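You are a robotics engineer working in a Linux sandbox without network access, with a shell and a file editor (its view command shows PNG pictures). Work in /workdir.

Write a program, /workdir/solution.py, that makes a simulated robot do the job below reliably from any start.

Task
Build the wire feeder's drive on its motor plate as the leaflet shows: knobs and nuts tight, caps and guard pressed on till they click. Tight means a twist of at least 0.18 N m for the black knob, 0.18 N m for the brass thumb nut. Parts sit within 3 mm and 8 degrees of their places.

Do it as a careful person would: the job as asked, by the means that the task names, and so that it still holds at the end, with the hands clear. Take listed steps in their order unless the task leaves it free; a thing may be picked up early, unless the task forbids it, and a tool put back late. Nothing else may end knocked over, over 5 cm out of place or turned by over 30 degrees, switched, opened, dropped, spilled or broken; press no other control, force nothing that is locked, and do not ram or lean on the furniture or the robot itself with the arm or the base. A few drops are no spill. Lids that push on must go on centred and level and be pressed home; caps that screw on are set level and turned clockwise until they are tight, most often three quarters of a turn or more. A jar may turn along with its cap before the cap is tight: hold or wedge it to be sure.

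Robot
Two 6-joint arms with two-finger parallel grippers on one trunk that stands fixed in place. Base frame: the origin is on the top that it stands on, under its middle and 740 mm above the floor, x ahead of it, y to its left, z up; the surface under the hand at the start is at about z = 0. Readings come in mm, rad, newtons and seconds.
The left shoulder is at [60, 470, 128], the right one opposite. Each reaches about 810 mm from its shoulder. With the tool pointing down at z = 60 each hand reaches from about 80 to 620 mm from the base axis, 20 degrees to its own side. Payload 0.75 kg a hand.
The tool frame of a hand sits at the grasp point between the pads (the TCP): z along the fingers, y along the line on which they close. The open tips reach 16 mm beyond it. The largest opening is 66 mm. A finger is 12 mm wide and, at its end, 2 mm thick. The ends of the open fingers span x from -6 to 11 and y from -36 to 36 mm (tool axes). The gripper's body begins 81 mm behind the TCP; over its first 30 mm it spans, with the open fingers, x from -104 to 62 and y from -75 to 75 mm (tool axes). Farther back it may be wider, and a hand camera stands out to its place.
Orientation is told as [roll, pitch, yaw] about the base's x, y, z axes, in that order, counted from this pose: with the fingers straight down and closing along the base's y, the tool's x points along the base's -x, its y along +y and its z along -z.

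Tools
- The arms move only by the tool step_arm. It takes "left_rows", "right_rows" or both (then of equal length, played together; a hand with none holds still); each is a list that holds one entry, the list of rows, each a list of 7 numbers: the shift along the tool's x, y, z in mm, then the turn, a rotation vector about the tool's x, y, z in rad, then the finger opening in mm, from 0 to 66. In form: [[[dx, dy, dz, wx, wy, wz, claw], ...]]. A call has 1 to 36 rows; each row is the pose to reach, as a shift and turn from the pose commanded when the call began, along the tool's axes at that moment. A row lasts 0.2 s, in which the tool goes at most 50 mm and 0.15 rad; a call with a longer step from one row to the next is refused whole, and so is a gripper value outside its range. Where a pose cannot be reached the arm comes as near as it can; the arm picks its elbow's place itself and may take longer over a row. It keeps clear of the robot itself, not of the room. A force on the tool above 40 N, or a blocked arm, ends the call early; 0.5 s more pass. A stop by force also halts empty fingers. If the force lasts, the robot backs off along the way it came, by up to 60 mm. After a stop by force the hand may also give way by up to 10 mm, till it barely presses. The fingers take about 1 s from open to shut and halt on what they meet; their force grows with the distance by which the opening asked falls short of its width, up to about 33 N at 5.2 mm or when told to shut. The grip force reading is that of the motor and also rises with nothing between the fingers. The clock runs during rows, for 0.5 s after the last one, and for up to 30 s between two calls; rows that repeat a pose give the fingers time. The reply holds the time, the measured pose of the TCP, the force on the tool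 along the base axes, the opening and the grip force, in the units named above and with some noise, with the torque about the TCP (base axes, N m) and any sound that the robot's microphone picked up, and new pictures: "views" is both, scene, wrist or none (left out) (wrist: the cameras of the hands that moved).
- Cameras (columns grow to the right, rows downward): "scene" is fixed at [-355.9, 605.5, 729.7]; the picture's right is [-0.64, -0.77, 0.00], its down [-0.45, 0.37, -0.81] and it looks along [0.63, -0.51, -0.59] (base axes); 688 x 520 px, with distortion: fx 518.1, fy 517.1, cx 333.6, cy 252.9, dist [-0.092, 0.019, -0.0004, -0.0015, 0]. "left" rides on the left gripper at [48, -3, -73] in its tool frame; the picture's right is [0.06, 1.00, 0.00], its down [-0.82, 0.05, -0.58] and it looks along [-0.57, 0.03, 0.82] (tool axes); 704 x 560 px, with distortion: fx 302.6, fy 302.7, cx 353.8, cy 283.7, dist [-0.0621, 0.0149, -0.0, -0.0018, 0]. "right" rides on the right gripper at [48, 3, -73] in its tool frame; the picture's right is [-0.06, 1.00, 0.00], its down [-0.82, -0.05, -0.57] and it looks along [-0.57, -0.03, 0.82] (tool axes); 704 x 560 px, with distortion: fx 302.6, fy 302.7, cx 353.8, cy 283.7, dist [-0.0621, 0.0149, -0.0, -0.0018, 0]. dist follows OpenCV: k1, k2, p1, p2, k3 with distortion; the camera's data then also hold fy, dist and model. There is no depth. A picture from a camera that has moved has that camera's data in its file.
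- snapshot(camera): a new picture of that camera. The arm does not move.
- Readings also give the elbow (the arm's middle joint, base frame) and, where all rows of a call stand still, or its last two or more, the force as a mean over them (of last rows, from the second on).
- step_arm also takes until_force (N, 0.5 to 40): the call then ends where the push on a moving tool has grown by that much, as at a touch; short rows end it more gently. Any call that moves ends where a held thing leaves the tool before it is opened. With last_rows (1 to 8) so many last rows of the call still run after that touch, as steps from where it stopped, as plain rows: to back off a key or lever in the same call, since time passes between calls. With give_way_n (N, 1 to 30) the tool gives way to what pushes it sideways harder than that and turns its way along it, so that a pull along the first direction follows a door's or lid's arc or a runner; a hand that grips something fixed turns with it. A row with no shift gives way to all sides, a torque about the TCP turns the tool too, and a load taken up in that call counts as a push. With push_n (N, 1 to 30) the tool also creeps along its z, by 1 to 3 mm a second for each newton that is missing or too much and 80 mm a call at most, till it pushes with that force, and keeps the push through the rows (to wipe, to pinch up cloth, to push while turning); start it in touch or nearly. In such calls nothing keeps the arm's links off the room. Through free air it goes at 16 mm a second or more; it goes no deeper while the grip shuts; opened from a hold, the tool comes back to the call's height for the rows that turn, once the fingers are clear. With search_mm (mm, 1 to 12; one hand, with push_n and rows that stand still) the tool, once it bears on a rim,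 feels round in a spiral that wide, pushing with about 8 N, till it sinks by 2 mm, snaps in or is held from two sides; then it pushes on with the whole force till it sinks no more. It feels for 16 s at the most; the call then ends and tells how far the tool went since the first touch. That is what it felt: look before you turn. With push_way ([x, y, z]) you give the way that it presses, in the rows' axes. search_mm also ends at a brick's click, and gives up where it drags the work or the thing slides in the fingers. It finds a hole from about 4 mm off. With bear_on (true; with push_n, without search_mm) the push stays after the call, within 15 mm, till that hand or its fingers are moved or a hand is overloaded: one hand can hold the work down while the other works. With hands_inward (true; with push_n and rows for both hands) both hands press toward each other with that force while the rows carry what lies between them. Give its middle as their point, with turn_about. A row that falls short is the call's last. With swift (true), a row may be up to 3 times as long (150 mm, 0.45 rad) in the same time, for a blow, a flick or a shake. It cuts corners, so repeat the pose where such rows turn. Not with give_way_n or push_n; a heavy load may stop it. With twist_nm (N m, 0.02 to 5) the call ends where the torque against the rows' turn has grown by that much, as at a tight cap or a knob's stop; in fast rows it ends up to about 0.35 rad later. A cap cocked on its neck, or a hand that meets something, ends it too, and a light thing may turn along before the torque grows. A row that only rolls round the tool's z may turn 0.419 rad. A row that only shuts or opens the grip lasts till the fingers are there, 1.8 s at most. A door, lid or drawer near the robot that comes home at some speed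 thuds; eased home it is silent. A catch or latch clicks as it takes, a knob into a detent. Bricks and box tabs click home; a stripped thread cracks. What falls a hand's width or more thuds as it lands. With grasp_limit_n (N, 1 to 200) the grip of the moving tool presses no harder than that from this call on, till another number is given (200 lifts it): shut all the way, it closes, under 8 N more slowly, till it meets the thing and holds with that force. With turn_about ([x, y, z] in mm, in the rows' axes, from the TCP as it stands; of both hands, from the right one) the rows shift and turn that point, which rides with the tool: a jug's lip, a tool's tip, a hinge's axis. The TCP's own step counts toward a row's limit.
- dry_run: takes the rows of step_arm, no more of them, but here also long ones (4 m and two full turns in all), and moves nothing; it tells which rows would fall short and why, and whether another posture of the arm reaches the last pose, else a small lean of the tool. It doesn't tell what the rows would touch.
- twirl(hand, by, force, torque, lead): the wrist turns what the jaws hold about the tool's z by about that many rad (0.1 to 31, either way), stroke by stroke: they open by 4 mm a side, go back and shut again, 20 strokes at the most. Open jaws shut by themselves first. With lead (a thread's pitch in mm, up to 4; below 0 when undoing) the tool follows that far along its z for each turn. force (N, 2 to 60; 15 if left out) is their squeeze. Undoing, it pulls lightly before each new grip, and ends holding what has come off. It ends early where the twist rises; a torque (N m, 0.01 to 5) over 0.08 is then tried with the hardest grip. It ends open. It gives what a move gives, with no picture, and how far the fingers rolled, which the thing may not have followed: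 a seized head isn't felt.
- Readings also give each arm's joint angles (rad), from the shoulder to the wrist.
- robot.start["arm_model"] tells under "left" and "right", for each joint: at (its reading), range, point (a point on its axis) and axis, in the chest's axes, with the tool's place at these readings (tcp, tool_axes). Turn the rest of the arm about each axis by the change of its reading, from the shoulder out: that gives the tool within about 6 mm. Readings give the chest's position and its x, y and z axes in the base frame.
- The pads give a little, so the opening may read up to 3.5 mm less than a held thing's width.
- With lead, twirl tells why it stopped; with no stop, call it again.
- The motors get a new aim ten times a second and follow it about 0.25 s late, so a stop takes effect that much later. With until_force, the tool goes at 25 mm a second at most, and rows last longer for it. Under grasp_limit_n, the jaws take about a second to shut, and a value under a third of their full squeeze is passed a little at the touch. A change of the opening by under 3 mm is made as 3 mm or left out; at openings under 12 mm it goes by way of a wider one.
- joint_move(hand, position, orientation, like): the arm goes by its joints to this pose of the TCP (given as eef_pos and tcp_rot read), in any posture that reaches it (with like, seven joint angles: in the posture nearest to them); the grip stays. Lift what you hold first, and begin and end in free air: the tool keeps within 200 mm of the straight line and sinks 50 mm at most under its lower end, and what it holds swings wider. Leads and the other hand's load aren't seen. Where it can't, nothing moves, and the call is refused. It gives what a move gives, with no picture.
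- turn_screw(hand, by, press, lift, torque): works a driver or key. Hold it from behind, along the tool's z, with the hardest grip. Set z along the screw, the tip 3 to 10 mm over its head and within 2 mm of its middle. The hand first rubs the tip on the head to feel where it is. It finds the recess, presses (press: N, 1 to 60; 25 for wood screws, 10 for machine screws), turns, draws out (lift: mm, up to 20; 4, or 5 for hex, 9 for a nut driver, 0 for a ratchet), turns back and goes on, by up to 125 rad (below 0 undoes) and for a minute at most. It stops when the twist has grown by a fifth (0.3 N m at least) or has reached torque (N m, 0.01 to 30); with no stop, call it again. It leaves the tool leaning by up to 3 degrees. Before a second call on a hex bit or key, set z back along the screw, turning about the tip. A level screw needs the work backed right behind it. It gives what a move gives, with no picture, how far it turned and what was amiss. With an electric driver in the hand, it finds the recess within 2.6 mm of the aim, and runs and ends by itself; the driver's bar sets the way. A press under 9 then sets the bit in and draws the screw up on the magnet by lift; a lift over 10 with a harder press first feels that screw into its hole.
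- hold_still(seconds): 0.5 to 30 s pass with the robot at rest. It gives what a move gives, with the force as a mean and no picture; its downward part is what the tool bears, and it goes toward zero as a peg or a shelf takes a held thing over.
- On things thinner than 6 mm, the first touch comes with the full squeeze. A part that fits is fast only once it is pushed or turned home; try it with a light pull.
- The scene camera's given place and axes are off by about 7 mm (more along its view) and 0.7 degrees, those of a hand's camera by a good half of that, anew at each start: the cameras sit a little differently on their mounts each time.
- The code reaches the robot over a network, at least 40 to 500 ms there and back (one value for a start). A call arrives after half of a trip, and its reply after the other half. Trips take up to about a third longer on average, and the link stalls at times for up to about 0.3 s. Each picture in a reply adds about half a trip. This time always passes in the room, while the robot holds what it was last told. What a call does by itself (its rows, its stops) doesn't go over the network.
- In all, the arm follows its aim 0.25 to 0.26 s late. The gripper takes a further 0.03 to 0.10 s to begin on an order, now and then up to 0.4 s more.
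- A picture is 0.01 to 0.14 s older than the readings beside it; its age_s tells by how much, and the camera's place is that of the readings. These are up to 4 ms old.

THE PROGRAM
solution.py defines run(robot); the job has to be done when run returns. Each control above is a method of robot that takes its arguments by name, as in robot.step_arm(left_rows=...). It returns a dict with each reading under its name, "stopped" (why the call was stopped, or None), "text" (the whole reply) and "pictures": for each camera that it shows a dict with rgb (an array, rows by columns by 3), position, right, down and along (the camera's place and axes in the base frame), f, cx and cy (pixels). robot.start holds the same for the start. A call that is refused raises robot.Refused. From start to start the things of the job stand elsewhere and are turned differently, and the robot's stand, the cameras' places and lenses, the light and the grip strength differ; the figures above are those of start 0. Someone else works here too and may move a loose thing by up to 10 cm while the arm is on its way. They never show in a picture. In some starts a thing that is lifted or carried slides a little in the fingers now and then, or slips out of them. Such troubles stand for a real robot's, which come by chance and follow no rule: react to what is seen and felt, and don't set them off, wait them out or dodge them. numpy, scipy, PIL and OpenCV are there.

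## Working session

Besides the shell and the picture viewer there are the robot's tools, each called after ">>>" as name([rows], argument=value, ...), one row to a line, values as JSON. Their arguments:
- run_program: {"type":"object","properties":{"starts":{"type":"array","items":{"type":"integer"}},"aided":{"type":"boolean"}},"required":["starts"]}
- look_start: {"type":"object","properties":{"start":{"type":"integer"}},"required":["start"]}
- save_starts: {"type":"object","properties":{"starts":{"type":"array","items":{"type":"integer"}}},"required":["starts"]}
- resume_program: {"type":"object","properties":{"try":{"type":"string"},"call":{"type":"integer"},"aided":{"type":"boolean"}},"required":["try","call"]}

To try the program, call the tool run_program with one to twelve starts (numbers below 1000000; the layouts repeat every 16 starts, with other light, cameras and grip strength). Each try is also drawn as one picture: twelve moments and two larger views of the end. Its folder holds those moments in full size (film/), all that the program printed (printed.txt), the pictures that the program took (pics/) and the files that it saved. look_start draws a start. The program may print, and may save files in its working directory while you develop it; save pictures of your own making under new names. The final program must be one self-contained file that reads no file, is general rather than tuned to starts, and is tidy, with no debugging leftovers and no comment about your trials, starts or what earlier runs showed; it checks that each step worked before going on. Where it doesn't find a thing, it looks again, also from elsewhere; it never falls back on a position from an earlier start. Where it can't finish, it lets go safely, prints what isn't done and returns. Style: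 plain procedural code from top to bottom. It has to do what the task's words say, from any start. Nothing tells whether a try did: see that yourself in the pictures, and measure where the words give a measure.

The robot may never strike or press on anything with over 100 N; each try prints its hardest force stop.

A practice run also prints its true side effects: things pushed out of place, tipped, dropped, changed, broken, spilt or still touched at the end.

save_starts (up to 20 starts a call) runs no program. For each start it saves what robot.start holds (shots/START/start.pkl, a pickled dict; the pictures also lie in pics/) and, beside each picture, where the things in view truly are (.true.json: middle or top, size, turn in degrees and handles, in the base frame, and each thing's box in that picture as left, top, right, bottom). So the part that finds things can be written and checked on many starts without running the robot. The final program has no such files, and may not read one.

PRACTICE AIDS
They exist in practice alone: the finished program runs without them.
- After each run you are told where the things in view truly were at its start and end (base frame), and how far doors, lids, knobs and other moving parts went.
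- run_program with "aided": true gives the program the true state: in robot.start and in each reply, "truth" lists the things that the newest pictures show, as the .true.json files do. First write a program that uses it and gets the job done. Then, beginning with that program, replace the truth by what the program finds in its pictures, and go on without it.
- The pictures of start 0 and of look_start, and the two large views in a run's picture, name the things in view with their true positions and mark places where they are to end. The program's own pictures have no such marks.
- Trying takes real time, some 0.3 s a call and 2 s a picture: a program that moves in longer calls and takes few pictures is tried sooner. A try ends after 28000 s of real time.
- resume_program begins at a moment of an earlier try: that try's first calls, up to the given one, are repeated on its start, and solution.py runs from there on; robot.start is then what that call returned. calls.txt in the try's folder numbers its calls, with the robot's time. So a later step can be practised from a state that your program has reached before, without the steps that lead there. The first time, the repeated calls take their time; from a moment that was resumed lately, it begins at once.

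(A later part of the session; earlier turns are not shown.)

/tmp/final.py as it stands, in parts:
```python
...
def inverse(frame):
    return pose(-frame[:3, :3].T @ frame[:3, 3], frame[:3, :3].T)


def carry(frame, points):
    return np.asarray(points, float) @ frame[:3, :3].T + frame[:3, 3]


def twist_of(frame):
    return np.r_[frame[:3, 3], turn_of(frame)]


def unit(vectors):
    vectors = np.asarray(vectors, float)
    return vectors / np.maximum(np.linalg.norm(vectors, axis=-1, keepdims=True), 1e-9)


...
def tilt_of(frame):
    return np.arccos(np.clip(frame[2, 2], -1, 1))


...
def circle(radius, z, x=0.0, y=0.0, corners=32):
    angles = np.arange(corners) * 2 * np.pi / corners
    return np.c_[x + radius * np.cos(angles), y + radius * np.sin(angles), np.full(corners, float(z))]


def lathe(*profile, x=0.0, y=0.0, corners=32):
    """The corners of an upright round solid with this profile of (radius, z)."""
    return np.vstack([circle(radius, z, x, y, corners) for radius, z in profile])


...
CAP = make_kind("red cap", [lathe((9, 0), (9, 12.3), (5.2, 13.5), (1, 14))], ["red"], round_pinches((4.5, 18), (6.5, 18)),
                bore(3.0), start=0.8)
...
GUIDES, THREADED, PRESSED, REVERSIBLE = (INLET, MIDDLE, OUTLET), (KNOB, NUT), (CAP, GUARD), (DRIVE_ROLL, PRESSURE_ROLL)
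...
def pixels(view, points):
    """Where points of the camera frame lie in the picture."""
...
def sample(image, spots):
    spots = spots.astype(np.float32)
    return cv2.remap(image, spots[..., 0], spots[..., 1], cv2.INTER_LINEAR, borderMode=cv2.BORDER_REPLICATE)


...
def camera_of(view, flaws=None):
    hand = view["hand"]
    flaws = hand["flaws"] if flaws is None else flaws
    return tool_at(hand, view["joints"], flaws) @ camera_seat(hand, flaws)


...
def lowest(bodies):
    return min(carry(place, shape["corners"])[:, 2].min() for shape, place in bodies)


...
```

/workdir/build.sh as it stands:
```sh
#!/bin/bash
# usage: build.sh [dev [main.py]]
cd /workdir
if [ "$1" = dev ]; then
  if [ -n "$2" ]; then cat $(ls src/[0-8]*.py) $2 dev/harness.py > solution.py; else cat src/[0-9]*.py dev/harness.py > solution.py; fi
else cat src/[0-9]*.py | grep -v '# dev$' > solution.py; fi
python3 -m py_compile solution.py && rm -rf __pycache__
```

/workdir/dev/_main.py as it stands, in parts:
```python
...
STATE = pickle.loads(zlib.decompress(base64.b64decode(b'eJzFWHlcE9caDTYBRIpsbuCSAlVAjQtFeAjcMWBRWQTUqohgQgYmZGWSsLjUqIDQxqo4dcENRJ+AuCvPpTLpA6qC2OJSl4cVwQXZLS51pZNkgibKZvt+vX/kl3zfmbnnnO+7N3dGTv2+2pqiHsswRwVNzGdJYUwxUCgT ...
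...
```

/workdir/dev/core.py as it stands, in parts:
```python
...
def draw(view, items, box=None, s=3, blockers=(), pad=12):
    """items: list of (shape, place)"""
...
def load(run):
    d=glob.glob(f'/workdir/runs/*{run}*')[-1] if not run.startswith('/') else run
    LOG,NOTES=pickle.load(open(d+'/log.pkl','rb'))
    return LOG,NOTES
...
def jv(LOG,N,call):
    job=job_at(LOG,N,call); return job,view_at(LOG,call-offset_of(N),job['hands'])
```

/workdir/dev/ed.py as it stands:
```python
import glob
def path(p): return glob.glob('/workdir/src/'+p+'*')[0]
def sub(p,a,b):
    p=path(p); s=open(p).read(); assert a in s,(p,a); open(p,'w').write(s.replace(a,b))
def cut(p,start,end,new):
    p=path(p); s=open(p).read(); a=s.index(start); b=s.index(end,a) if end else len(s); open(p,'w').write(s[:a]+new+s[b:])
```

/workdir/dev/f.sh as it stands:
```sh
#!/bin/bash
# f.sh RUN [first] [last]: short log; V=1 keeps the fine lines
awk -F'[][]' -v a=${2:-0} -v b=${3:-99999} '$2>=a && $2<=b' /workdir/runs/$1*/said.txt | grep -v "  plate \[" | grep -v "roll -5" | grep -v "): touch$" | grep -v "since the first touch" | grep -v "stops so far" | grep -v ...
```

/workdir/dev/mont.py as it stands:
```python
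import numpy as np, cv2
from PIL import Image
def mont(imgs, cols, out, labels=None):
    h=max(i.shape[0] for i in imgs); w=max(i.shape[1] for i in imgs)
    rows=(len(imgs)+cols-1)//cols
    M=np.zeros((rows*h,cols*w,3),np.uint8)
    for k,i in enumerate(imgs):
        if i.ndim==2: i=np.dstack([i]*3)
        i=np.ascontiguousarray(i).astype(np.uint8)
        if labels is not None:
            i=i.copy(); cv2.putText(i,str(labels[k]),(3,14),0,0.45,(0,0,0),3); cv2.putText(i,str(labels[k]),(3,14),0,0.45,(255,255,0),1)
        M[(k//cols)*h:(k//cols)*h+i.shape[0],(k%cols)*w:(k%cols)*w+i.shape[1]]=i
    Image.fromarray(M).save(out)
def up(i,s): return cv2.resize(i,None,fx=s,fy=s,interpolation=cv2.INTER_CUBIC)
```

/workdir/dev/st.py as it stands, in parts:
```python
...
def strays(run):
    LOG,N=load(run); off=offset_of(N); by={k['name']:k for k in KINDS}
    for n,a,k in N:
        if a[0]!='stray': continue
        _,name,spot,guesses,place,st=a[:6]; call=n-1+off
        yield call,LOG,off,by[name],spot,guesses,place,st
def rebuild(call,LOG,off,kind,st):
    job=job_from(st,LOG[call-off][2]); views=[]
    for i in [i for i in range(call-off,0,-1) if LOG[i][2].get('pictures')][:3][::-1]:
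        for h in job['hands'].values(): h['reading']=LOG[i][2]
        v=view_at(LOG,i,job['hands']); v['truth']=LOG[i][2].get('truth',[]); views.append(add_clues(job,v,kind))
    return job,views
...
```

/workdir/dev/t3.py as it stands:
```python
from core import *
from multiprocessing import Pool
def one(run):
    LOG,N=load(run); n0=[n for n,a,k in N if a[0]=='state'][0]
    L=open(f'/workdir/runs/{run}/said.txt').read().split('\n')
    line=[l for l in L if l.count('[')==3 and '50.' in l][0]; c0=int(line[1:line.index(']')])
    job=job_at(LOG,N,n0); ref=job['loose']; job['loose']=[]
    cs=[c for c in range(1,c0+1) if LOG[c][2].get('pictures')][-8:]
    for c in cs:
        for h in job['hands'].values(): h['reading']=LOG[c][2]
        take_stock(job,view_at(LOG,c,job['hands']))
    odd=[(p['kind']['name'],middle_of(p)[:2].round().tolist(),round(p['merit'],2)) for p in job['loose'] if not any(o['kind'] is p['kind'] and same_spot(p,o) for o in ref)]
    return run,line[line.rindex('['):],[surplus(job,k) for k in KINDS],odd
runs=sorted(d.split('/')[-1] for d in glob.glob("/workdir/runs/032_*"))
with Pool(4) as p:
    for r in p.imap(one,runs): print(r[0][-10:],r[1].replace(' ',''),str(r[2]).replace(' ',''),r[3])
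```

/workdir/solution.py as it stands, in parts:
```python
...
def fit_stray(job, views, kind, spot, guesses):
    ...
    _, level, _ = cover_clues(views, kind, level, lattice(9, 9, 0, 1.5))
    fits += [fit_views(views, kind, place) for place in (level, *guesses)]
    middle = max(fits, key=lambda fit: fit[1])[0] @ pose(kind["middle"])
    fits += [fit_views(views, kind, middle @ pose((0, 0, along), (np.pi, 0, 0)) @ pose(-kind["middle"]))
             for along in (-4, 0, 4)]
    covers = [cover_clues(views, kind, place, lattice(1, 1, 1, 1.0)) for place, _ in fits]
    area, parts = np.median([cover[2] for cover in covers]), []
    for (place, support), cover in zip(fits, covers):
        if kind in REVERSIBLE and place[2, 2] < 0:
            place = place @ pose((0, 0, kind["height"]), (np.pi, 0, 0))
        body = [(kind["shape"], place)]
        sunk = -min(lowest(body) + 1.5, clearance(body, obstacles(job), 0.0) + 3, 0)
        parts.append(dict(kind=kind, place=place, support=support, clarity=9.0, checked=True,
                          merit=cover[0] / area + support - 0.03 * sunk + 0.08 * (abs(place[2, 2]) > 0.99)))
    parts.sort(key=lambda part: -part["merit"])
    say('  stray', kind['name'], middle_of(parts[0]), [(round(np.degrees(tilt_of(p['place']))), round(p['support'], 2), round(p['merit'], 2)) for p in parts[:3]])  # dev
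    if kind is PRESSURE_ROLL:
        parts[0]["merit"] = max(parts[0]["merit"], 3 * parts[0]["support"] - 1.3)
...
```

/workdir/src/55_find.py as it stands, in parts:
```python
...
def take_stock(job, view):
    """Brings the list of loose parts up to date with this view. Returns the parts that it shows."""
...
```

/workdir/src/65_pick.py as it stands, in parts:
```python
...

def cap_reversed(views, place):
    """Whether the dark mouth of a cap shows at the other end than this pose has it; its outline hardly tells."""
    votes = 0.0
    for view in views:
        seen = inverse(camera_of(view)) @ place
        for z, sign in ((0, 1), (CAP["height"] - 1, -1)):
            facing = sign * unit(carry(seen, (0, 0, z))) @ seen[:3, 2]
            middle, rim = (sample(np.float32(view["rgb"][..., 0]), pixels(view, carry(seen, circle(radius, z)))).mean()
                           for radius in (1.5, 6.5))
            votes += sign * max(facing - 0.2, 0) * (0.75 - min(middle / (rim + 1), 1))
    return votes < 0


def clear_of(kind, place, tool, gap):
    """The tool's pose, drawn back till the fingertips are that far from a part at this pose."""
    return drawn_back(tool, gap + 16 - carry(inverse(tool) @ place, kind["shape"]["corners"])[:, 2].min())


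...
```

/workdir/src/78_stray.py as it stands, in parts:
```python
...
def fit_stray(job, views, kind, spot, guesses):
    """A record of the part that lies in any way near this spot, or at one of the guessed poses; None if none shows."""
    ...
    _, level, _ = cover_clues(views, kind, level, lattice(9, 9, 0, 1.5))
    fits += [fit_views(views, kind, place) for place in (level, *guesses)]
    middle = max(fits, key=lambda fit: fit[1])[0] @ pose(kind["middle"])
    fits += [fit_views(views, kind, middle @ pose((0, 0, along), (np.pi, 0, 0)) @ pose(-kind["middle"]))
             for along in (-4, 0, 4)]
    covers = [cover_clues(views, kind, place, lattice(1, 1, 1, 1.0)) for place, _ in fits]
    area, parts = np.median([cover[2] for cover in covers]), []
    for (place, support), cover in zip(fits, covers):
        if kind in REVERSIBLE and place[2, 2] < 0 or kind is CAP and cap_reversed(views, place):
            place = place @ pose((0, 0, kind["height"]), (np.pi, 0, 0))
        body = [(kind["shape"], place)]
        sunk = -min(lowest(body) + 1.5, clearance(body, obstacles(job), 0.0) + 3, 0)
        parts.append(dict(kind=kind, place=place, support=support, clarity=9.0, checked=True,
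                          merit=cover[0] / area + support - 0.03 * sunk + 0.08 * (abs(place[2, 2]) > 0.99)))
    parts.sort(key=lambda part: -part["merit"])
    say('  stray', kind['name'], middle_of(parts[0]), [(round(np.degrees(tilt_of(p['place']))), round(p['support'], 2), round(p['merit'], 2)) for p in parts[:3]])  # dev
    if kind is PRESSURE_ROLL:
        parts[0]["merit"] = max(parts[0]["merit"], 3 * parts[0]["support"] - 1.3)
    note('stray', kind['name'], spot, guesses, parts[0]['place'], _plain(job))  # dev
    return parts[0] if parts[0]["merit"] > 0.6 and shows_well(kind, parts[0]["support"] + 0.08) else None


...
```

```bash
cd /workdir/dev && cat st.py && cat > t11.py <<'EOF'
import core, st, re
from core import *
from multiprocessing import Pool
def votes(views, place):
    got=[]
    def tr(frame,ev,arg):
        if frame.f_code.co_name!='cap_reversed': return None
        def loc(fr,ev,arg):
            if ev=='return': got.append(fr.f_locals['votes'])
            return loc
        return loc
    sys.settrace(tr); cap_reversed(views,place); sys.settrace(None)
    return round(float(got[0]),2)
def one(run):
    out=[]
    core.say=lambda *a: None
    k=0
    for n,(call,LOG,off,kind,spot,guesses,place,s) in enumerate(st.strays(run)):
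        if kind is not CAP: continue
        k+=1
        if k>5: break
        job,views=st.rebuild(call,LOG,off,kind,s)
        part=core.fit_stray(job,views,kind,spot,guesses)
        out.append(('stray',call,votes(views,place),round(np.degrees(tilt_of(place))),part and (votes(views,part['place']),round(np.degrees(tilt_of(part['place']))),round(lowest([(CAP['shape'],part['place'])]),1))))
    LOG,N=load(run); picks=[]
    for l in open(f'/workdir/runs/{run}/said.txt'):
        m=re.match(r'\[(\d+)\] pick red cap',l)
        if m and len(picks)<6:
            c=int(m.group(1)); job,view=jv(LOG,N,c)
            job['loose']=[p for p in job['loose'] if p['kind'] is not CAP]
            f=[p for p in take_stock(job,view) if p['kind'] is CAP]
            if f:
                p=max(f,key=lambda p:p['clarity']); picks.append(votes([view],p['place']))
    return run,out,picks
runs=sorted(d.split('/')[-1] for d in glob.glob('/workdir/runs/03[3567]_*'))
with Pool(4) as p:
    for r in p.imap(one,runs): print(r[0],r[2],*r[1],flush=True)
EOF
timeout 570 python3 t11.py 2>&1 | tail -60
```

```text
# st.py RUN [calls]: redo the stray fits of a run and draw them
from core import *
def strays(run):
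    LOG,N=load(run); off=offset_of(N); by={k['name']:k for k in KINDS}
    for n,a,k in N:
        if a[0]!='stray': continue
        _,name,spot,guesses,place,st=a[:6]; call=n-1+off
        yield call,LOG,off,by[name],spot,guesses,place,st
def rebuild(call,LOG,off,kind,st):
    job=job_from(st,LOG[call-off][2]); views=[]
    for i in [i for i in range(call-off,0,-1) if LOG[i][2].get('pictures')][:3][::-1]:
        for h in job['hands'].values(): h['reading']=LOG[i][2]
        v=view_at(LOG,i,job['hands']); v['truth']=LOG[i][2].get('truth',[]); views.append(add_clues(job,v,kind))
    return job,views
if __name__=='__main__':
    want=list(map(int,sys.argv[2].split(','))) if len(sys.argv)>2 else None; ims=[]
    for call,LOG,off,kind,spot,guesses,place,st in strays(sys.argv[1]):
        if want and call not in want: continue
        job,views=rebuild(call,LOG,off,kind,st)
        T=[(t['centre'],t['tilt']) for v in views for t in v['truth'] if t['name'].startswith(kind['name']) and np.linalg.norm(np.array(t['centre'])-spot)<45][:1]
        t0=time.process_time(); print(call,T,end=' '); part=fit_stray(job,views,kind,spot,guesses)
        if part: place=part['place']
        else: print('   NONE')
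        for v in views:
            pl=inverse(v['camera'])@place; c=pixels(v,carry(pl,kind['middle'])); r=int(kind['size']*0.8*v['f']/pl[2,3]); box=np.r_[c-r,c+r].astype(int)
            ims.append(draw(v,[(kind['shape'],pl)],box=box,s=300,blockers=v['blockers']))
            x0,y0=max(box[0],0),max(box[1],0); cl=v['clues'][y0:box[3],x0:box[2]]
            ims.append(up(np.uint8(127+127*cl),300/max(cl.shape)))
    mont(ims,6,'/workdir/pics/t.png')
033_start82 [0.17, 0.16, 0.17]
033_start83 [0.19, 0.19, 0.18]
033_start85 [0.18, 0.18, 0.15, 0.19]
033_start86 [0.18, 0.19, 0.18]
033_start88 [0.19, 0.15, 0.17]
033_start89 [0.19, 0.19, 0.19]
033_start91 [0.19, 0.19]
033_start92 [0.18, 0.19]
033_start93 [0.19, 0.17, 0.18]
033_start94 []
033_start96 [0.19, 0.16]
033_start97 [0.19, 0.2, 0.18]
035_start100 [0.19, 0.18]
035_start101 [0.19, 0.18, 0.15, 0.18]
035_start102 [0.19, 0.19, 0.17]
035_start103 [0.18, 0.19]
035_start104 [0.19, 0.18, 0.18]
035_start105 [0.19, 0.18, 0.19]
035_start106 [0.18, 0.17, 0.17]
035_start107 [0.19, 0.19]
035_start108 [0.18, 0.19]
035_start109 [0.18, 0.17, 0.17, 0.18] ('stray', 563, 0.46, 1, (0.46, 1, 0.0))
035_start110 [0.19, 0.19, 0.18]
035_start111 [0.18, 0.18, 0.18]
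036_start112 [0.18, 0.17]
036_start113 [0.19, 0.2, 0.16]
036_start114 [0.18, 0.16, 0.19]
036_start115 [0.18, 0.18, 0.19]
036_start124 [0.19, 0.18]
036_start125 [0.19, 0.19, 0.19, 0.19, 0.19, 0.19] ('stray', 600, 0.48, 0, (0.48, 0, -1.1)) ('stray', 632, 0.38, 0, (0.38, 0, -0.7)) ('stray', 663, 0.33, 0, (0.33, 0, -1.3)) ('stray', 694, 0.37, 0, (0.37, 0, -0.7)) ('stray', 724, 0.43, 1, (0.43, 1, -1.5))
036_start127 [0.19, 0.19, 0.18]
036_start133 [0.19, 0.18, 0.14, 0.19]
036_start137 [0.18, 0.18, 0.18]
036_start140 [0.19, 0.19]
036_start141 [0.18, 0.18]
036_start143 [0.18, 0.18, 0.19, 0.18]
037_start148 [0.19, 0.19]
037_start149 [0.19, 0.18, 0.14, 0.18]
037_start150 [0.19, 0.19, 0.19]
037_start151 [0.17, 0.19]
037_start152 [0.19, 0.16, 0.18, -0.35, -0.37, -0.37] ('stray', 669, -0.07, 89, (-0.06, 91, -0.6)) ('stray', 697, -1.0, 2, (0.97, 178, 0.6)) ('stray', 764, -0.71, 1, (0.7, 179, 0.3)) ('stray', 835, -0.95, 1, (0.96, 179, 1.1)) ('stray', 905, -0.74, 1, (0.71, 179, 0.2))
037_start153 [0.18, 0.17, 0.18]
037_start154 [0.19, 0.18, 0.16]
037_start155 [0.18, 0.18]
037_start156 [0.19, 0.19]
037_start157 [0.19, 0.18, 0.17]
037_start158 [0.19, 0.19, 0.17]
037_start159 [0.19, 0.19, 0.17]
```

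```bash
cd /workdir/dev && cat > v3.py <<'EOF'
import core, st
from core import *
for call,LOG,off,kind,spot,guesses,place,s in st.strays('037_start152'):
    if call!=669: continue
    job,views=st.rebuild(call,LOG,off,kind,s)
    part=core.fit_stray(job,views,kind,spot,guesses); ims=[]
    for pl in (place,part['place']):
      print(twist_of(pl), pl[:3,2])
      for v in views:
        seen=inverse(v['camera'])@pl
        for z,sign in ((0,1),(13,-1)):
            facing = sign * unit(carry(seen, (0, 0, z))) @ seen[:3, 2]
            print(z,round(facing,2),[round(sample(np.float32(v["rgb"][..., 0]), pixels(v, carry(seen, circle(radius, z)))).mean()) for radius in (1.5, 6.5)],end=' | ')
        print()
        c=pixels(v,carry(seen,kind['middle'])); r=35
        ims.append(draw(v,[(kind['shape'],seen)],box=np.r_[c-r,c+r].astype(int),s=400))
    mont(ims,3,'/workdir/pics/t.png')
EOF
python3 v3.py
```

```text
  stray red cap [130.02  25.21   8.44] [(91, 0.85, 1.49), (91, 0.85, 1.48), (93, 0.78, 1.42)]
[134.15  30.86   8.36   1.67   0.64  -1.52] [-0.59 -0.81  0.01]
0 -0.51 [198, 191] | 13 0.45 [87, 107] | 
0 0.19 [121, 125] | 13 -0.27 [172, 170] | 
0 -0.63 [206, 186] | 13 0.58 [59, 113] | 
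[125.88  19.57   8.52  -0.87   1.35   0.57] [ 0.59  0.81 -0.01]
0 0.44 [100, 107] | 13 -0.51 [199, 189] | 
0 -0.28 [175, 169] | 13 0.2 [119, 125] | 
0 0.57 [89, 110] | 13 -0.63 [206, 182] | 
```

View /workdir/pics/t.png

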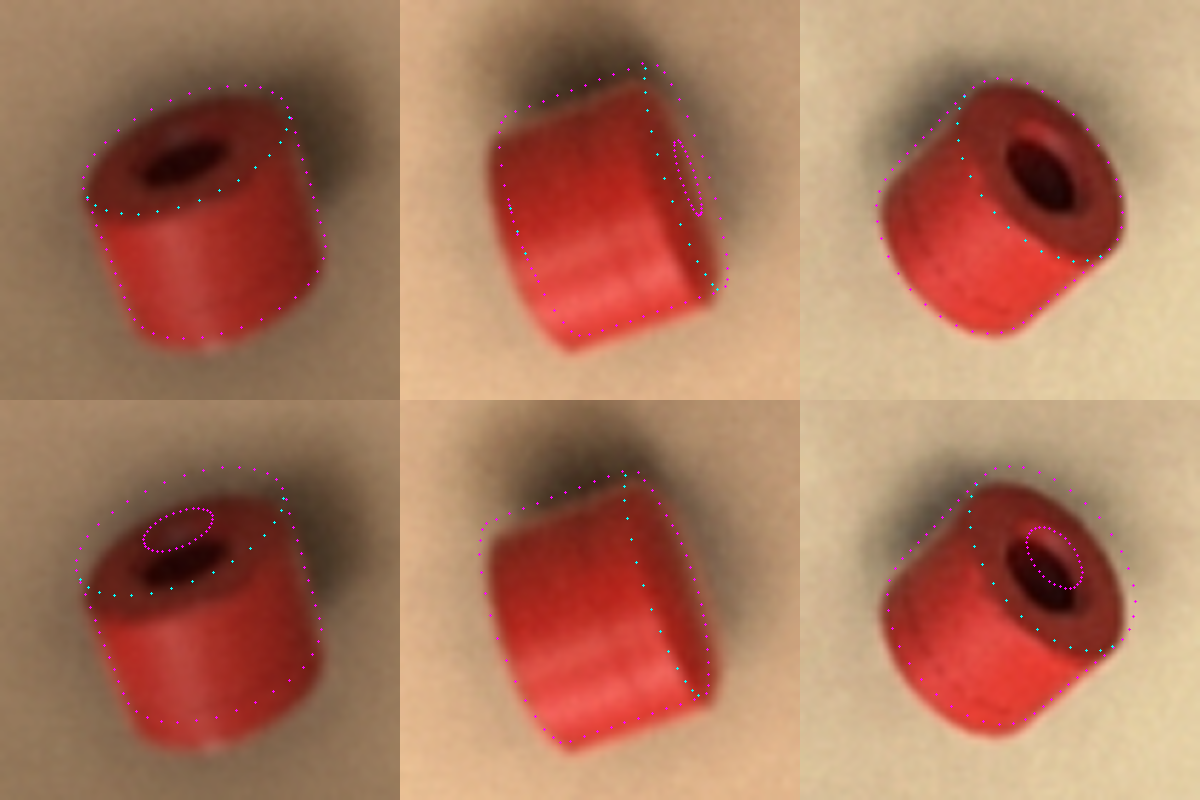

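```bash
cd /workdir/dev && cat > e1.py <<'EOF'
from ed import *
sub('78','''        if kind in REVERSIBLE and place[2, 2] < 0 or kind is CAP and cap_reversed(views, place):
''','''        if kind in REVERSIBLE and place[2, 2] < 0:
''')
sub('78','''        parts.append(dict(kind=kind, place=place, support=support, clarity=9.0, checked=True,
                          merit=cover[0] / area + support - 0.03 * sunk + 0.08 * (abs(place[2, 2]) > 0.99)))
''','''        doubt = 0.03 * sunk + 0.5 * (kind is CAP and cap_reversed(views, place))
        parts.append(dict(kind=kind, place=place, support=support, clarity=9.0, checked=True,
                          merit=cover[0] / area + support - doubt + 0.08 * (abs(place[2, 2]) > 0.99)))
''')
cut('65','def cap_reversed','def clear_of(kind','''def cap_reversed(views, place):
    """Whether the dark mouth of a cap shows at the other end than this pose has it; its outline hardly tells."""
    votes = 0.0
    for view, (z, sign) in product(views, ((0, 1), (CAP["height"] - 1, -1))):
        seen = inverse(camera_of(view)) @ place
        facing = sign * unit(carry(seen, (0, 0, z))) @ seen[:3, 2]
        face = carry(seen, lathe(*((radius, z) for radius in range(1, 7))))
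        darkest, plain = np.percentile(sample(view["rgb"][..., 0], pixels(view, face)), (8, 70))
        votes += sign * max(facing - 0.25, 0) * (0.6 - darkest / (plain + 1))
    return votes < 0


''')
EOF
python3 e1.py; python3 v3.py | head -3; sed -i "s/03\[3567\]_/03[567]_/" t11.py;  timeout 570 python3 t11.py 2>&1 | tail -60
```

```text
  stray red cap [131.17  26.71   8.05] [(93, 0.78, 1.42), (6, 0.5, 1.15), (65, 0.54, 1.13)]
[134.15  30.86   8.36   1.67   0.64  -1.52] [-0.59 -0.81  0.01]
0 -0.51 [198, 191] | 13 0.45 [87, 107] | 
035_start100 [0.22, 0.2]
035_start101 [0.2, 0.22, 0.19, 0.21]
035_start102 [0.18, 0.19, 0.17]
035_start103 [0.21, 0.21]
035_start104 [0.21, 0.2, 0.19]
035_start105 [0.21, 0.2, 0.2]
035_start106 [0.19, 0.21, 0.17]
035_start107 [0.18, 0.16]
035_start108 [0.16, 0.2]
035_start109 [0.21, 0.2, 0.14, 0.2] ('stray', 563, 0.54, 1, (0.54, 1, 0.0))
035_start110 [0.19, 0.22, 0.18]
035_start111 [0.21, 0.19, 0.23]
036_start112 [0.2, 0.19]
036_start113 [0.19, 0.22, 0.2]
036_start114 [0.23, 0.14, 0.2]
036_start115 [0.2, 0.21, 0.23]
036_start124 [0.18, 0.17]
036_start125 [0.22, 0.2, 0.21, 0.2, 0.19, 0.22] ('stray', 600, 0.55, 0, (0.55, 0, -1.1)) ('stray', 632, 0.42, 0, (0.42, 0, -0.7)) ('stray', 663, 0.41, 0, (0.41, 0, -1.3)) ('stray', 694, 0.47, 0, (0.47, 0, -0.7)) ('stray', 724, 0.41, 1, (0.41, 1, -1.5))
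036_start127 [0.2, 0.18, 0.22]
036_start133 [0.23, 0.21, 0.21, 0.22]
036_start137 [0.24, 0.2, 0.22]
036_start140 [0.17, 0.19]
036_start141 [0.21, 0.13]
036_start143 [0.21, 0.19, 0.18, 0.2]
037_start148 [0.21, 0.19]
037_start149 [0.17, 0.21, 0.19, 0.22]
037_start150 [0.21, 0.22, 0.16]
037_start151 [0.18, 0.19]
037_start152 [0.21, 0.21, 0.18, -0.16, -0.22, -0.25] ('stray', 669, -0.11, 89, (0.13, 93, -1.2)) ('stray', 697, -0.63, 2, (0.67, 174, -0.6)) ('stray', 764, -0.44, 1, (0.47, 178, -1.4)) ('stray', 835, -0.57, 1, (0.58, 180, -0.4)) ('stray', 905, -0.43, 1, (0.46, 179, -1.4))
037_start153 [0.24, 0.19, 0.2]
037_start154 [0.17, 0.2, 0.19]
037_start155 [0.18, 0.16]
037_start156 [0.19, 0.21]
037_start157 [0.21, 0.15, 0.2]
037_start158 [0.18, 0.2, 0.18]
037_start159 [0.21, 0.21, 0.23]
```

```bash
cd /workdir && cat resume.sh && ./resume.sh 037_start152 689; grep -n -E "^(68[5-9]|69[0-1])\b" runs/037_start152/calls.txt | cut -c1-150
```

```text
#!/bin/bash
# usage: resume.sh RUN CALL main.py : embeds the last dumped state at or before CALL
cd /workdir && python3 - "$@" <<'PY'
import sys,glob,pickle,base64,zlib
run,call,main=(sys.argv[1:4]+['src/90_main.py'])[:3]
LOG,N=pickle.load(open(glob.glob(f'runs/*{run}*')[-1]+'/log.pkl','rb'))
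off=([a[1] for n,a,k in N if a[0]=='offset'] or [0])[0]
S=[(n-1+off,a[1]) for n,a,k in N if a[0]=='state']
print('states at',[n for n,_ in S])
n,state=[s for s in S if s[0]<=int(call)][-1]
open('dev/_main.py','w').write((open('src/90_main.py').read() if main!='src/90_main.py' else '')+open(main).read()+'\nimport base64, pickle, zlib\nSTATE = pickle.loads(zlib.decompress(base64.b64decode(%r)))\nOFFSET = %d\n'%(base64.b64encode(zlib.compress(pickle.dumps(state))),n))
print('resume at call',n)
PY
./build.sh dev dev/_main.py
states at [61, 82, 114, 159, 195, 211, 245, 261, 278, 321, 382, 400, 428, 472, 532, 555, 616, 638]
resume at call 638
685:685 1821.0 s step_arm
686:686 1823.3 s step_arm
687:687 1825.4 s step_arm
688:688 1826.8 s step_arm
689:689 1827.9 s step_arm
690:690 1829.7 s step_arm
691:691 1837.1 s step_arm
```

```bash
cd /workdir && sed -n '/STATE/,+22p' dev/harness.py | head -70
```

```text
if 'STATE' in globals():
    def new_job(robot): return restore(robot, STATE)
    def prepare(job): return True
```

```bash
cd /workdir && cat >> dev/_main.py <<'EOF'
OFFSET = 690
STATE['loose'] = [p for p in STATE['loose'] if p['kind'] != 'red cap']
EOF
grep -n "def restore" -A16 dev/harness.py; ./build.sh dev dev/_main.py
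```

```text
45:def restore(robot, state):
46-    note('offset', OFFSET)
47-    by = {k['name']: k for k in KINDS}
48-    def part(p): return dict(p, kind=by[p['kind']])
49-    hands, last_seen = {}, {}
50-    for n, h in state['hands'].items():
51-        side = 1 if n == 'left' else -1
52-        hands[n] = dict(h, robot=robot, name=n, side=side, reading=robot.start, backed=np.zeros(6), heard='', last_seen=last_seen, shoulder=np.array([60.0, 470.0 * side, 128.0]), held=h['held'] and part(h['held']))
53-    return dict(hands=hands, last_seen=last_seen, sightings=[], viewpoints=[], missed=[], plate=state['plate'], leaflet=state['leaflet'], loose=[part(p) for p in state['loose']], mounted=[part(p) for p in state['mounted']])
54-if 'STATE' in globals():
55-    def new_job(robot): return restore(robot, STATE)
56-    def prepare(job): return True
```

>>> resume_program(try="037_start152", call=690)

```text
start 152: the program ran to its end; ended at 2391 s after 172 calls; force stops 0; side effects: none; picture: runs/038_start152/film.png
truly, at the start (base frame, mm): brass pinion middle [415.0, 358.0, 10.0], turned 76.0 degrees; blue inlet guide middle [492.0, 313.0, 14.0], turned -129.0 degrees; black middle guide middle [458.0, -39.0, 14.0], turned 46.0 degrees; brass outlet guide middle [574.0, -185.0, 14.0], turned 161.0 degrees; white gear middle [397.0, 250.0, 11.0], turned 123.0 degrees; yellow drive roll middle [250.0, 252.0, 6.0], turned 74.0 degrees; green pressure arm middle [348.0, 334.0, 16.0], turned -33.0 degrees; white gear middle [131.0, -301.0, 11.0], turned 75.0 degrees; yellow drive roll middle [147.0, 3.0, 6.0], turned -31.0 degrees; green pressure arm middle [296.0, -128.0, 16.0], turned -93.0 degrees; silver pressure roll middle [368.0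, 13.0, 6.0], turned 46.0 degrees; black knob middle [272.0, 375.0, 14.0], turned -172.0 degrees; red cap middle [441.0, 177.0, 7.0], turned 48.0 degrees; brass thumb nut middle [326.0, 224.0, 9.0], turned 125.0 degrees; black knob middle [218.0, -208.0, 14.0], turned -179.0 degrees; red cap middle [366.0, -48.0, 7.0], turned -160.0 degrees
truly, at the end (base frame, mm): brass pinion middle [237.0, 100.0, 60.0], turned 42.0 degrees; blue inlet guide middle [275.0, 171.0, 64.0], turned -90.0 degrees; black middle guide middle [275.0, 100.0, 64.0], turned 90.0 degrees; brass outlet guide middle [275.0, 29.0, 64.0], turned 90.0 degrees; white gear middle [257.0, 132.0, 61.0], turned 93.0 degrees; yellow drive roll middle [256.0, 132.0, 66.0], turned 44.0 degrees; green pressure arm middle [302.0, 152.0, 66.0], turned -109.0 degrees; silver pressure roll middle [294.0, 68.0, 66.0], turned 128.0 degrees; white gear middle [256.0, 68.0, 61.0], turned 125.0 degrees; yellow drive roll middle [256.0, 69.0, 66.0], turned -42.0 degrees; green pressure arm middle [301.0, 48.0, 66.0], turned 110.0 degrees; silver pressure roll middle [295.0, 132.0, 66.0], turned 55.0 degrees; black knob middle [256.0, 132.0, 86.0], turned 128.0 degrees; red cap middle [294.0, 131.0, 80.0], turned 57.0 degrees; brass thumb nut middle [309.0, 174.0, 83.0], turned 59.0 degrees; black knob middle [256.0, 68.0, 86.0], turned 139.0 degrees
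The drive is built.
cpu 86 | [698] search red cap [400.  257.1  10. ]; [721]   slid? [1.4, 0.1, -4.1, -0.0, 9.8, 0.0] 0.73 SLID; [726] search red cap [ 79.71 200.1   10.  ]; [755] search red cap [120.69  99.01  10.  ]
```

```bash
cd /workdir/dev && W=170 ./f.sh 038_start152 | grep -v relax | head -50
```

```text
[698] search red cap [400. 257.1 10. ]
[705] stray red cap [400.9 256.6 5.9] [178, 0.7, 1.1, 178, 0.7, 1.1, 178, 0.7, 1.1]
[705] rescue red cap -10.9 'left', [0. , 0. , 6.5], 18, 0.8
[710] above [-1.8 2.4 -0.4] True
[721] slid? [1.4, 0.1, -4.1, -0.0, 9.8, 0.0] 0.7 SLID
[721] put_down left [82.1 193.3 8.9 -1.3 -0.8 -0.4] 1.5 0.5
[726] search red cap [79.7 200.1 10. ]
[733] stray red cap [84.9 197.7 7.6] [92, 0.8, 1.4, 91, 0.8, 1.4, 88, 0.5, 1.0]
[733] rescue red cap -2.1 'left', [0. , 0. , 6.5], 18, 0.6
[737] above [0.4 -0.2 -2.7] True
[748] put_down left [118.7 100.6 1.7 0.0 0.2 -0.5] 0.2 0.7
[755] search red cap [120.6 99.0 10. ]
[765] stray red cap [120.8 99.5 6.0] [1, 0.9, 1.7, 1, 0.9, 1.6, 2, 0.9, 1.6]
[765] direct left 0.9 0.4
[768] pick red cap left [120.8 99.5 6.0] [[121.1, 97.4, 6.2], 0.9]
[779] TEXT ['heard: snap']
[779] press [298.3 67.2 88.7] [-5.3, 10.7, 22.0] snap
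[786] mounted? red cap True True
[800] shift right
[802] pick orange gear guard right [452.7 -145.6 17.2] [[454.4, -142.0, 19.0], 0.9]
[809] put_down right [117.7 40. 0. 0. 0. 3.1] 0.0 0.0
[814] direct left 0.2 0.4
[817] pick orange gear guard left [122.7 40.6 17.5 ] [[122.5, 39.4, 19.9], 0.9]
[832] felt [0.6 -0.2 1.4] [-0.3, 0.6, 1.8]
[834] TEXT ['heard: snap']
[834] press [226.6 103.3 93.5 ] [-3.1, 8.3, 23.6] snap
[845] mounted? orange gear guard True True
```

View /workdir/runs/038_start152/film.png

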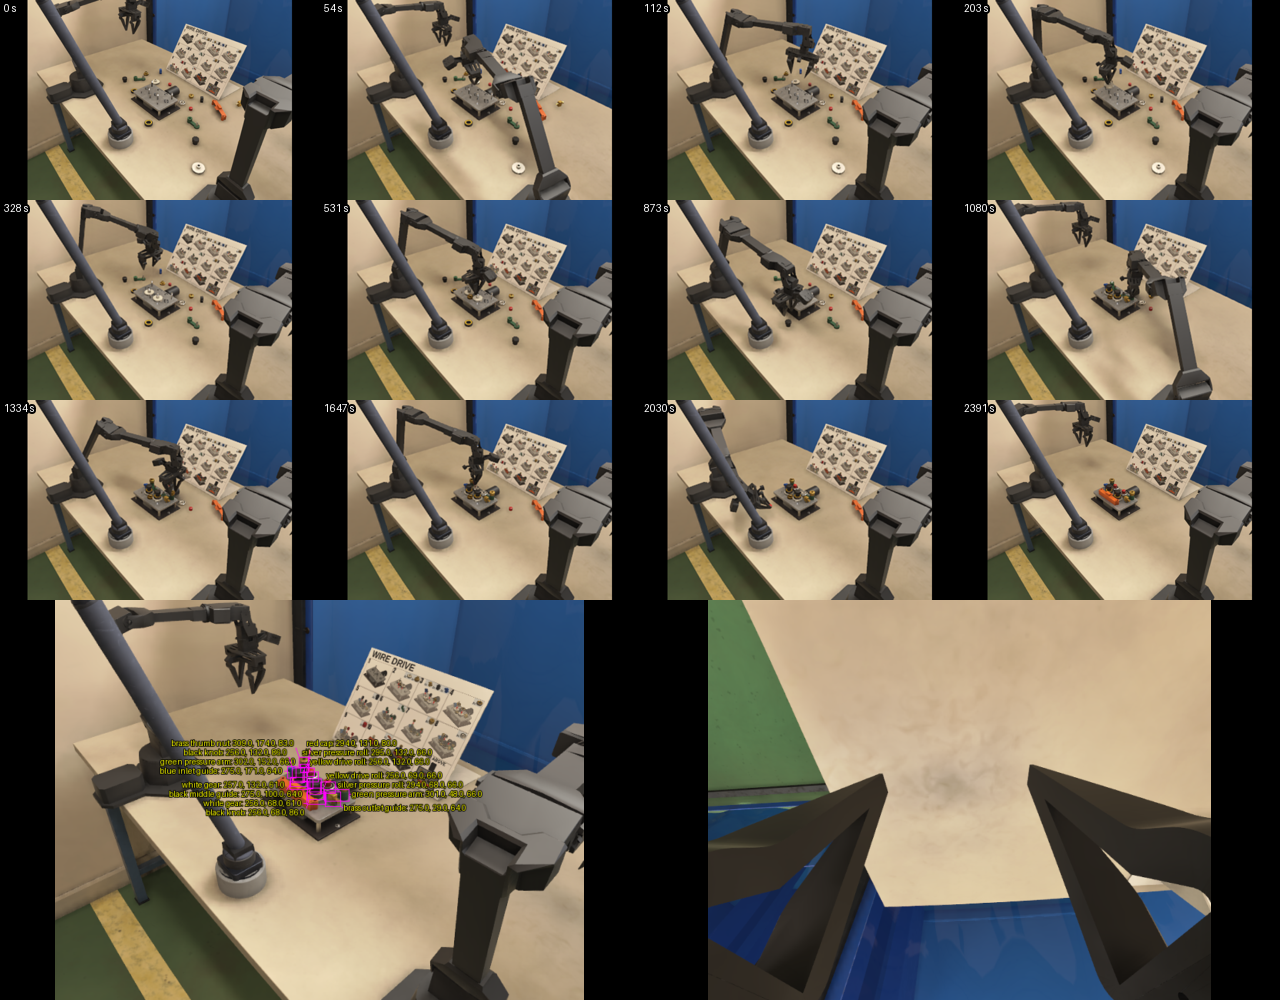

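```bash
cd /workdir/dev && for s in 149 151 153 157 159; do echo == $s; W=150 ./f.sh 037_start$s | grep -E "LOST|search |stray|rescue|not inserted|False|SLID|STOP|no way|TEXT \[.left|TEXT \[.right|jumped|look_at" | grep -v "snap" | head -24; done; sed -i 's/032_\*/037_*/' t3.py; timeout 400 python3 t3.py 2>&1 | tail -13
```

```text
== 149
[63] look_at right [375.7 -83.0 13.4] ['black knob', [387.0, -39.0], 1.0]
[66] look_at left [365.0 320.9 13.1] ['blue inlet guide', [366.0, 324.0], 0.5]
[190] STOP right hand: the held thing left the tool
[190] not inserted
[190] LOST brass outlet guide [124.3 -22.3 120.3]
[190] search brass outlet guide [124.3 -22.3 10. ]
[203] stray brass outlet guide [151.2 -130.9 13.1] [179, 0.6, 1.4, 179, 0.6, 1.4, 179, 0.6, 1.4]
[203] rescue brass outlet guide -9.5 'right', [1.2, 0. , 15.5 ], 45.9, 0.9
[219] search brass outlet guide [100. -180.8 10. ]
[226] stray brass outlet guide [101.3 -181.3 6.1 ] [88, 0.6, 1.3, 89, 0.6, 1.3, 90, 0.6, 1.3]
[226] rescue brass outlet guide -2.9 'right', [1.2, 0. , 15.5 ], 45.9, 0.6
[235] STOP right hand: the held thing left the tool
[235] LOST brass outlet guide [99.6 -190.7 83.6]
[235] search brass outlet guide [99.6 -190.7 10. ]
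[252] stray brass outlet guide [146.6 -224.6 7.4] [90, 0.7, 1.4, 108, 0.6, 1.2, 90, 0.5, 1.2]
[252] rescue brass outlet guide -2.3 'left', [1.2, 0. , 15.5 ], 45.9, 0.6
[271] search brass outlet guide [98.3 77.9 10. ]
[279] stray brass outlet guide [99.2 79.9 13.4 ] [2, 0.6, 1.4, 2, 0.6, 1.4, 179, 0.6, 1.3]
[351] look_at left [399.6 -71.6 6.2] ['black knob', [386.0, -39.0], 0.8]
[409] STOP right hand: the torque grew by the amount asked
[471] STOP right hand: the torque grew by the amount asked
[577] STOP right hand: the torque grew by the amount asked
[602] STOP left hand: the held thing left the tool
[602] LOST brass thumb nut [122.2 -18.2 42.9]
== 151
[63] look_at left [467.7 173.7 4.9] ['silver pressure roll', [471.0, 175.0], 0.7]
[111] TEXT ["right hand out of reach, approached as far as the arm can: row 4 row 4: the arm would meet the robot's body; short by 3.0 mm and 0.0 rad"
[116] STOP right hand: the held thing left the tool
[116] LOST white gear [139.0 -132.4 114.0]
[116] search white gear [139.0 -132.4 10. ]
[129] stray white gear [146.7 -191.2 10.0] [1, 0.5, 1.1, 1, 0.5, 1.1, 2, 0.5, 1.1]
[210] STOP right hand: the held thing left the tool
[210] not inserted
[210] LOST brass outlet guide [268.3 -304.3 114.7]
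[210] search brass outlet guide [268.3 -304.3 10. ]
[216] stray brass outlet guide [268.7 -303.6 13.1] [0, 0.6, 1.5, 0, 0.6, 1.5, 177, 0.5, 1.2]
[251] look_at left [161.9 191.4 6.4] ['black knob', [166.0, 157.0], 1.0]
[258] STOP left hand: the held thing left the tool
[258] not inserted
[258] LOST yellow drive roll [172.8 238.1 101.1]
[261] look_at right [387.8 -367.2 6.2] ['yellow drive roll', [390.0, -366.0], 1.0]
[261] search yellow drive roll [172.8 238.1 10. ]
[277] stray yellow drive roll [226.0 248.5 3.4] [1, 0.8, 1.7, 2, 0.8, 1.7, 0, 0.8, 1.7]
[367] STOP left hand: the torque grew by the amount asked
[419] STOP right hand: the torque grew by the amount asked
[504] STOP left hand: the torque grew by the amount asked
[551] STOP right hand: the torque grew by the amount asked
== 153
[62] look_at right [375.9 -80.2 13.1] []
[64] look_at right [201.3 -308.3 13.3] ['brass outlet guide', [203.0, -308.0], 0.7]
[244] look_at left [533.1 222.3 5.8] ['black knob', [510.0, 195.0], 1.0]
[299] STOP right hand: the torque grew by the amount asked
[363] STOP right hand: the torque grew by the amount asked
[426] jumped [-1.1 -2.3 -1.6]
[439] not inserted
[446] search brass thumb nut [141.9 1.2 10. ]
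[453] stray brass thumb nut [141.6 2.9 11.0] [1, 0.7, 1.7, 1, 0.7, 1.7, 177, 0.4, 1.3]
[503] STOP right hand: the torque grew by the amount asked
[570] STOP right hand: the torque grew by the amount asked
== 157
[67] look_at left [313. 357.5 13.1] ['blue inlet guide', [314.0, 358.0], 0.5]
[97] search white gear [366.2 -4.2 10. ]
[114] stray white gear [352.5 -88.4 11.0] [1, 0.5, 1.2, 1, 0.5, 1.2, 1, 0.5, 1.2]
[304] STOP left hand: the torque grew by the amount asked
[362] STOP right hand: the torque grew by the amount asked
[454] STOP left hand: the torque grew by the amount asked
[512] STOP right hand: the torque grew by the amount asked
== 159
[65] look_at right [375.2 -23.9 17.2] ['orange gear guard', [375.0, -25.0], 0.6]
[290] STOP right hand: the torque grew by the amount asked
[332] STOP right hand: the torque grew by the amount asked
[420] STOP left hand: the torque grew by the amount asked
[472] STOP right hand: the torque grew by the amount asked
[525] slid? [-1.8, 0.1, -0.4, 0.0, -36.5, 0.0] 0.7 SLID
[533] search silver pressure roll [278.3 -297.4 10. ]
[540] stray silver pressure roll [273.8 -300.1 5.2] [0, 0.7, 1.5, 0, 0.7, 1.5, 2, 0.7, 1.5]
7_start148 [0,0,0,0,0,0,0,0,0,0,0,0] [0,0,0,0,0,0,0,0,0,0,0,0] []
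7_start149 [0,0,0,1,0,0,0,0,0,0,0,0] [0,0,0,1,0,0,0,0,0,0,0,0] [('black middle guide', [376.0, -83.0], 0.42)]
7_start150 [0,0,0,0,0,0,0,0,0,0,0,0] [0,0,0,0,0,0,0,0,0,0,0,0] []
7_start151 [0,0,0,0,0,0,0,0,0,0,0,0] [0,0,0,0,0,0,0,0,0,0,0,0] []
7_start152 [0,0,0,0,0,0,0,0,0,0,0,0] [0,0,0,0,0,0,0,0,0,0,0,0] []
7_start153 [0,0,0,1,0,0,0,0,0,0,0,0] [0,0,0,1,0,0,0,0,0,0,0,0] [('black middle guide', [376.0, -80.0], 0.46)]
7_start154 [0,0,0,0,0,0,0,0,0,0,0,0] [0,0,0,0,0,0,0,0,0,0,0,0] []
7_start155 [0,0,0,0,0,0,0,0,0,0,0,0] [0,0,0,0,0,0,0,0,0,0,0,0] []
7_start156 [0,0,0,0,0,0,0,0,0,0,0,0] [0,0,0,0,0,0,0,0,0,0,0,0] []
7_start157 [0,0,0,0,0,0,0,0,0,0,0,0] [0,0,0,0,0,0,0,0,0,0,0,0] []
7_start158 [0,0,0,0,0,0,0,0,0,0,0,0] [0,0,0,0,0,0,0,0,0,0,0,0] []
7_start159 [0,0,0,0,0,0,0,0,0,0,0,0] [0,0,0,0,0,0,0,0,0,0,0,0] []
```

```bash
cd /workdir && ./build.sh && cp solution.py /tmp/final.py && python3 /tmp/lint.py; grep -n -E "say\(|note\(|dump\(|# dev|open\(|pickle|truth|import " solution.py; python3 -m pyflakes solution.py 2>&1 | head; grep -n "^ *#" solution.py | cut -c1-170; sed -n '/^def mount/,/^def still_home/p' solution.py
```

```text
unused globals ['run']
double []
long []
2368
7:from itertools import product
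9:import cv2
10:import numpy as np
11:from scipy.optimize import least_squares
12:from scipy.spatial import ConvexHull
13:from scipy.spatial.transform import Rotation
python3.13: No module named pyflakes
16:# ---------------------------------------------------------------- poses (4 x 4, mm)
71:# ---------------------------------------------------------------- shapes made of convex solids
194:# ---------------------------------------------------------------- the plate, the parts and the hand
265:# The axes of a part along which the fingers may close on it.
380:# ---------------------------------------------------------------- fitting shapes to the edges in a picture
536:# ---------------------------------------------------------------- the arms
545:# How far each flaw of an arm may go: joint zeros, sag, lean of the base, link lengths, the camera's seat.
548:# A fine move starts this far from its goal, so that friction always holds the joints on the same side.
550:# How hard each joint pulls toward its aim (N m for a rad), and how far off it friction alone can hold it (rad).
808:# ---------------------------------------------------------------- colours
810:# Each colour is a set of boxes in lightness, coolness and purpleness, all counted from the table's colour.
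879:# ---------------------------------------------------------------- finding the plate, and the arms' flaws from it
1025:# ---------------------------------------------------------------- finding the leaflet and the loose parts
1229:# ---------------------------------------------------------------- moving among the things
1317:# ---------------------------------------------------------------- keeping track of the loose parts
1391:# ---------------------------------------------------------------- picking a part up and putting it down
1580:# ---------------------------------------------------------------- putting a part in its place on the plate
1678:        # A cap on its pin is mirrored in the roll under it, so it is judged by feel.
1739:# ---------------------------------------------------------------- screwing on and pressing home
1743:# The twist to be read at rest: well over the 0.18 N m asked for, as the wrist's friction is read with it.
1827:# ---------------------------------------------------------------- choosing the hand and the grasp
1941:# ---------------------------------------------------------------- parts that have fallen or been moved
2188:# ---------------------------------------------------------------- the job
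def mount(job, seat):
    """Tries till a part sits in this seat as it should. False if it can't be found or won't go in."""
    kind, finds = seat["kind"], []
    if kind in (PRESSURE_ROLL, CAP):
        follow_arm(job, seat)
    for _ in range(24):
        ways = ways_to_seat(job, seat)
        if not ways or any(hand["held"] for hand in job["hands"].values()):
            return False
        missing = surplus(job, kind) < 0
        clear_doubts(job, [other for other in KINDS if other is kind or missing and surplus(job, other) > 0])
        if surplus(job, kind) >= 0:
            fetched = fetch(job, seat, ways)
            if fetched and install(job, seat, ways, *fetched):
                return True
            continue
        part, job["mishap"] = search(job, seat, finds), True
        if part is None:
            return False
        finds.append(part)
        offset = inverse(job["plate"] @ seat["place"]) @ part["place"]
        in_seat = np.linalg.norm(offset[:2, 3]) < 6 and tilt_of(offset) < 0.3
        place = look_at_seat(job, seat) if in_seat and kind not in THREADED + PRESSED else None
        if at_home(seat, place):
            note_mounted(job, seat, place)
            return True
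        if in_seat or on_table(part["place"]):
            job["loose"].append(part)
        else:
            rescue(job, part, ways)
    return False


def still_home(job, seat):
```

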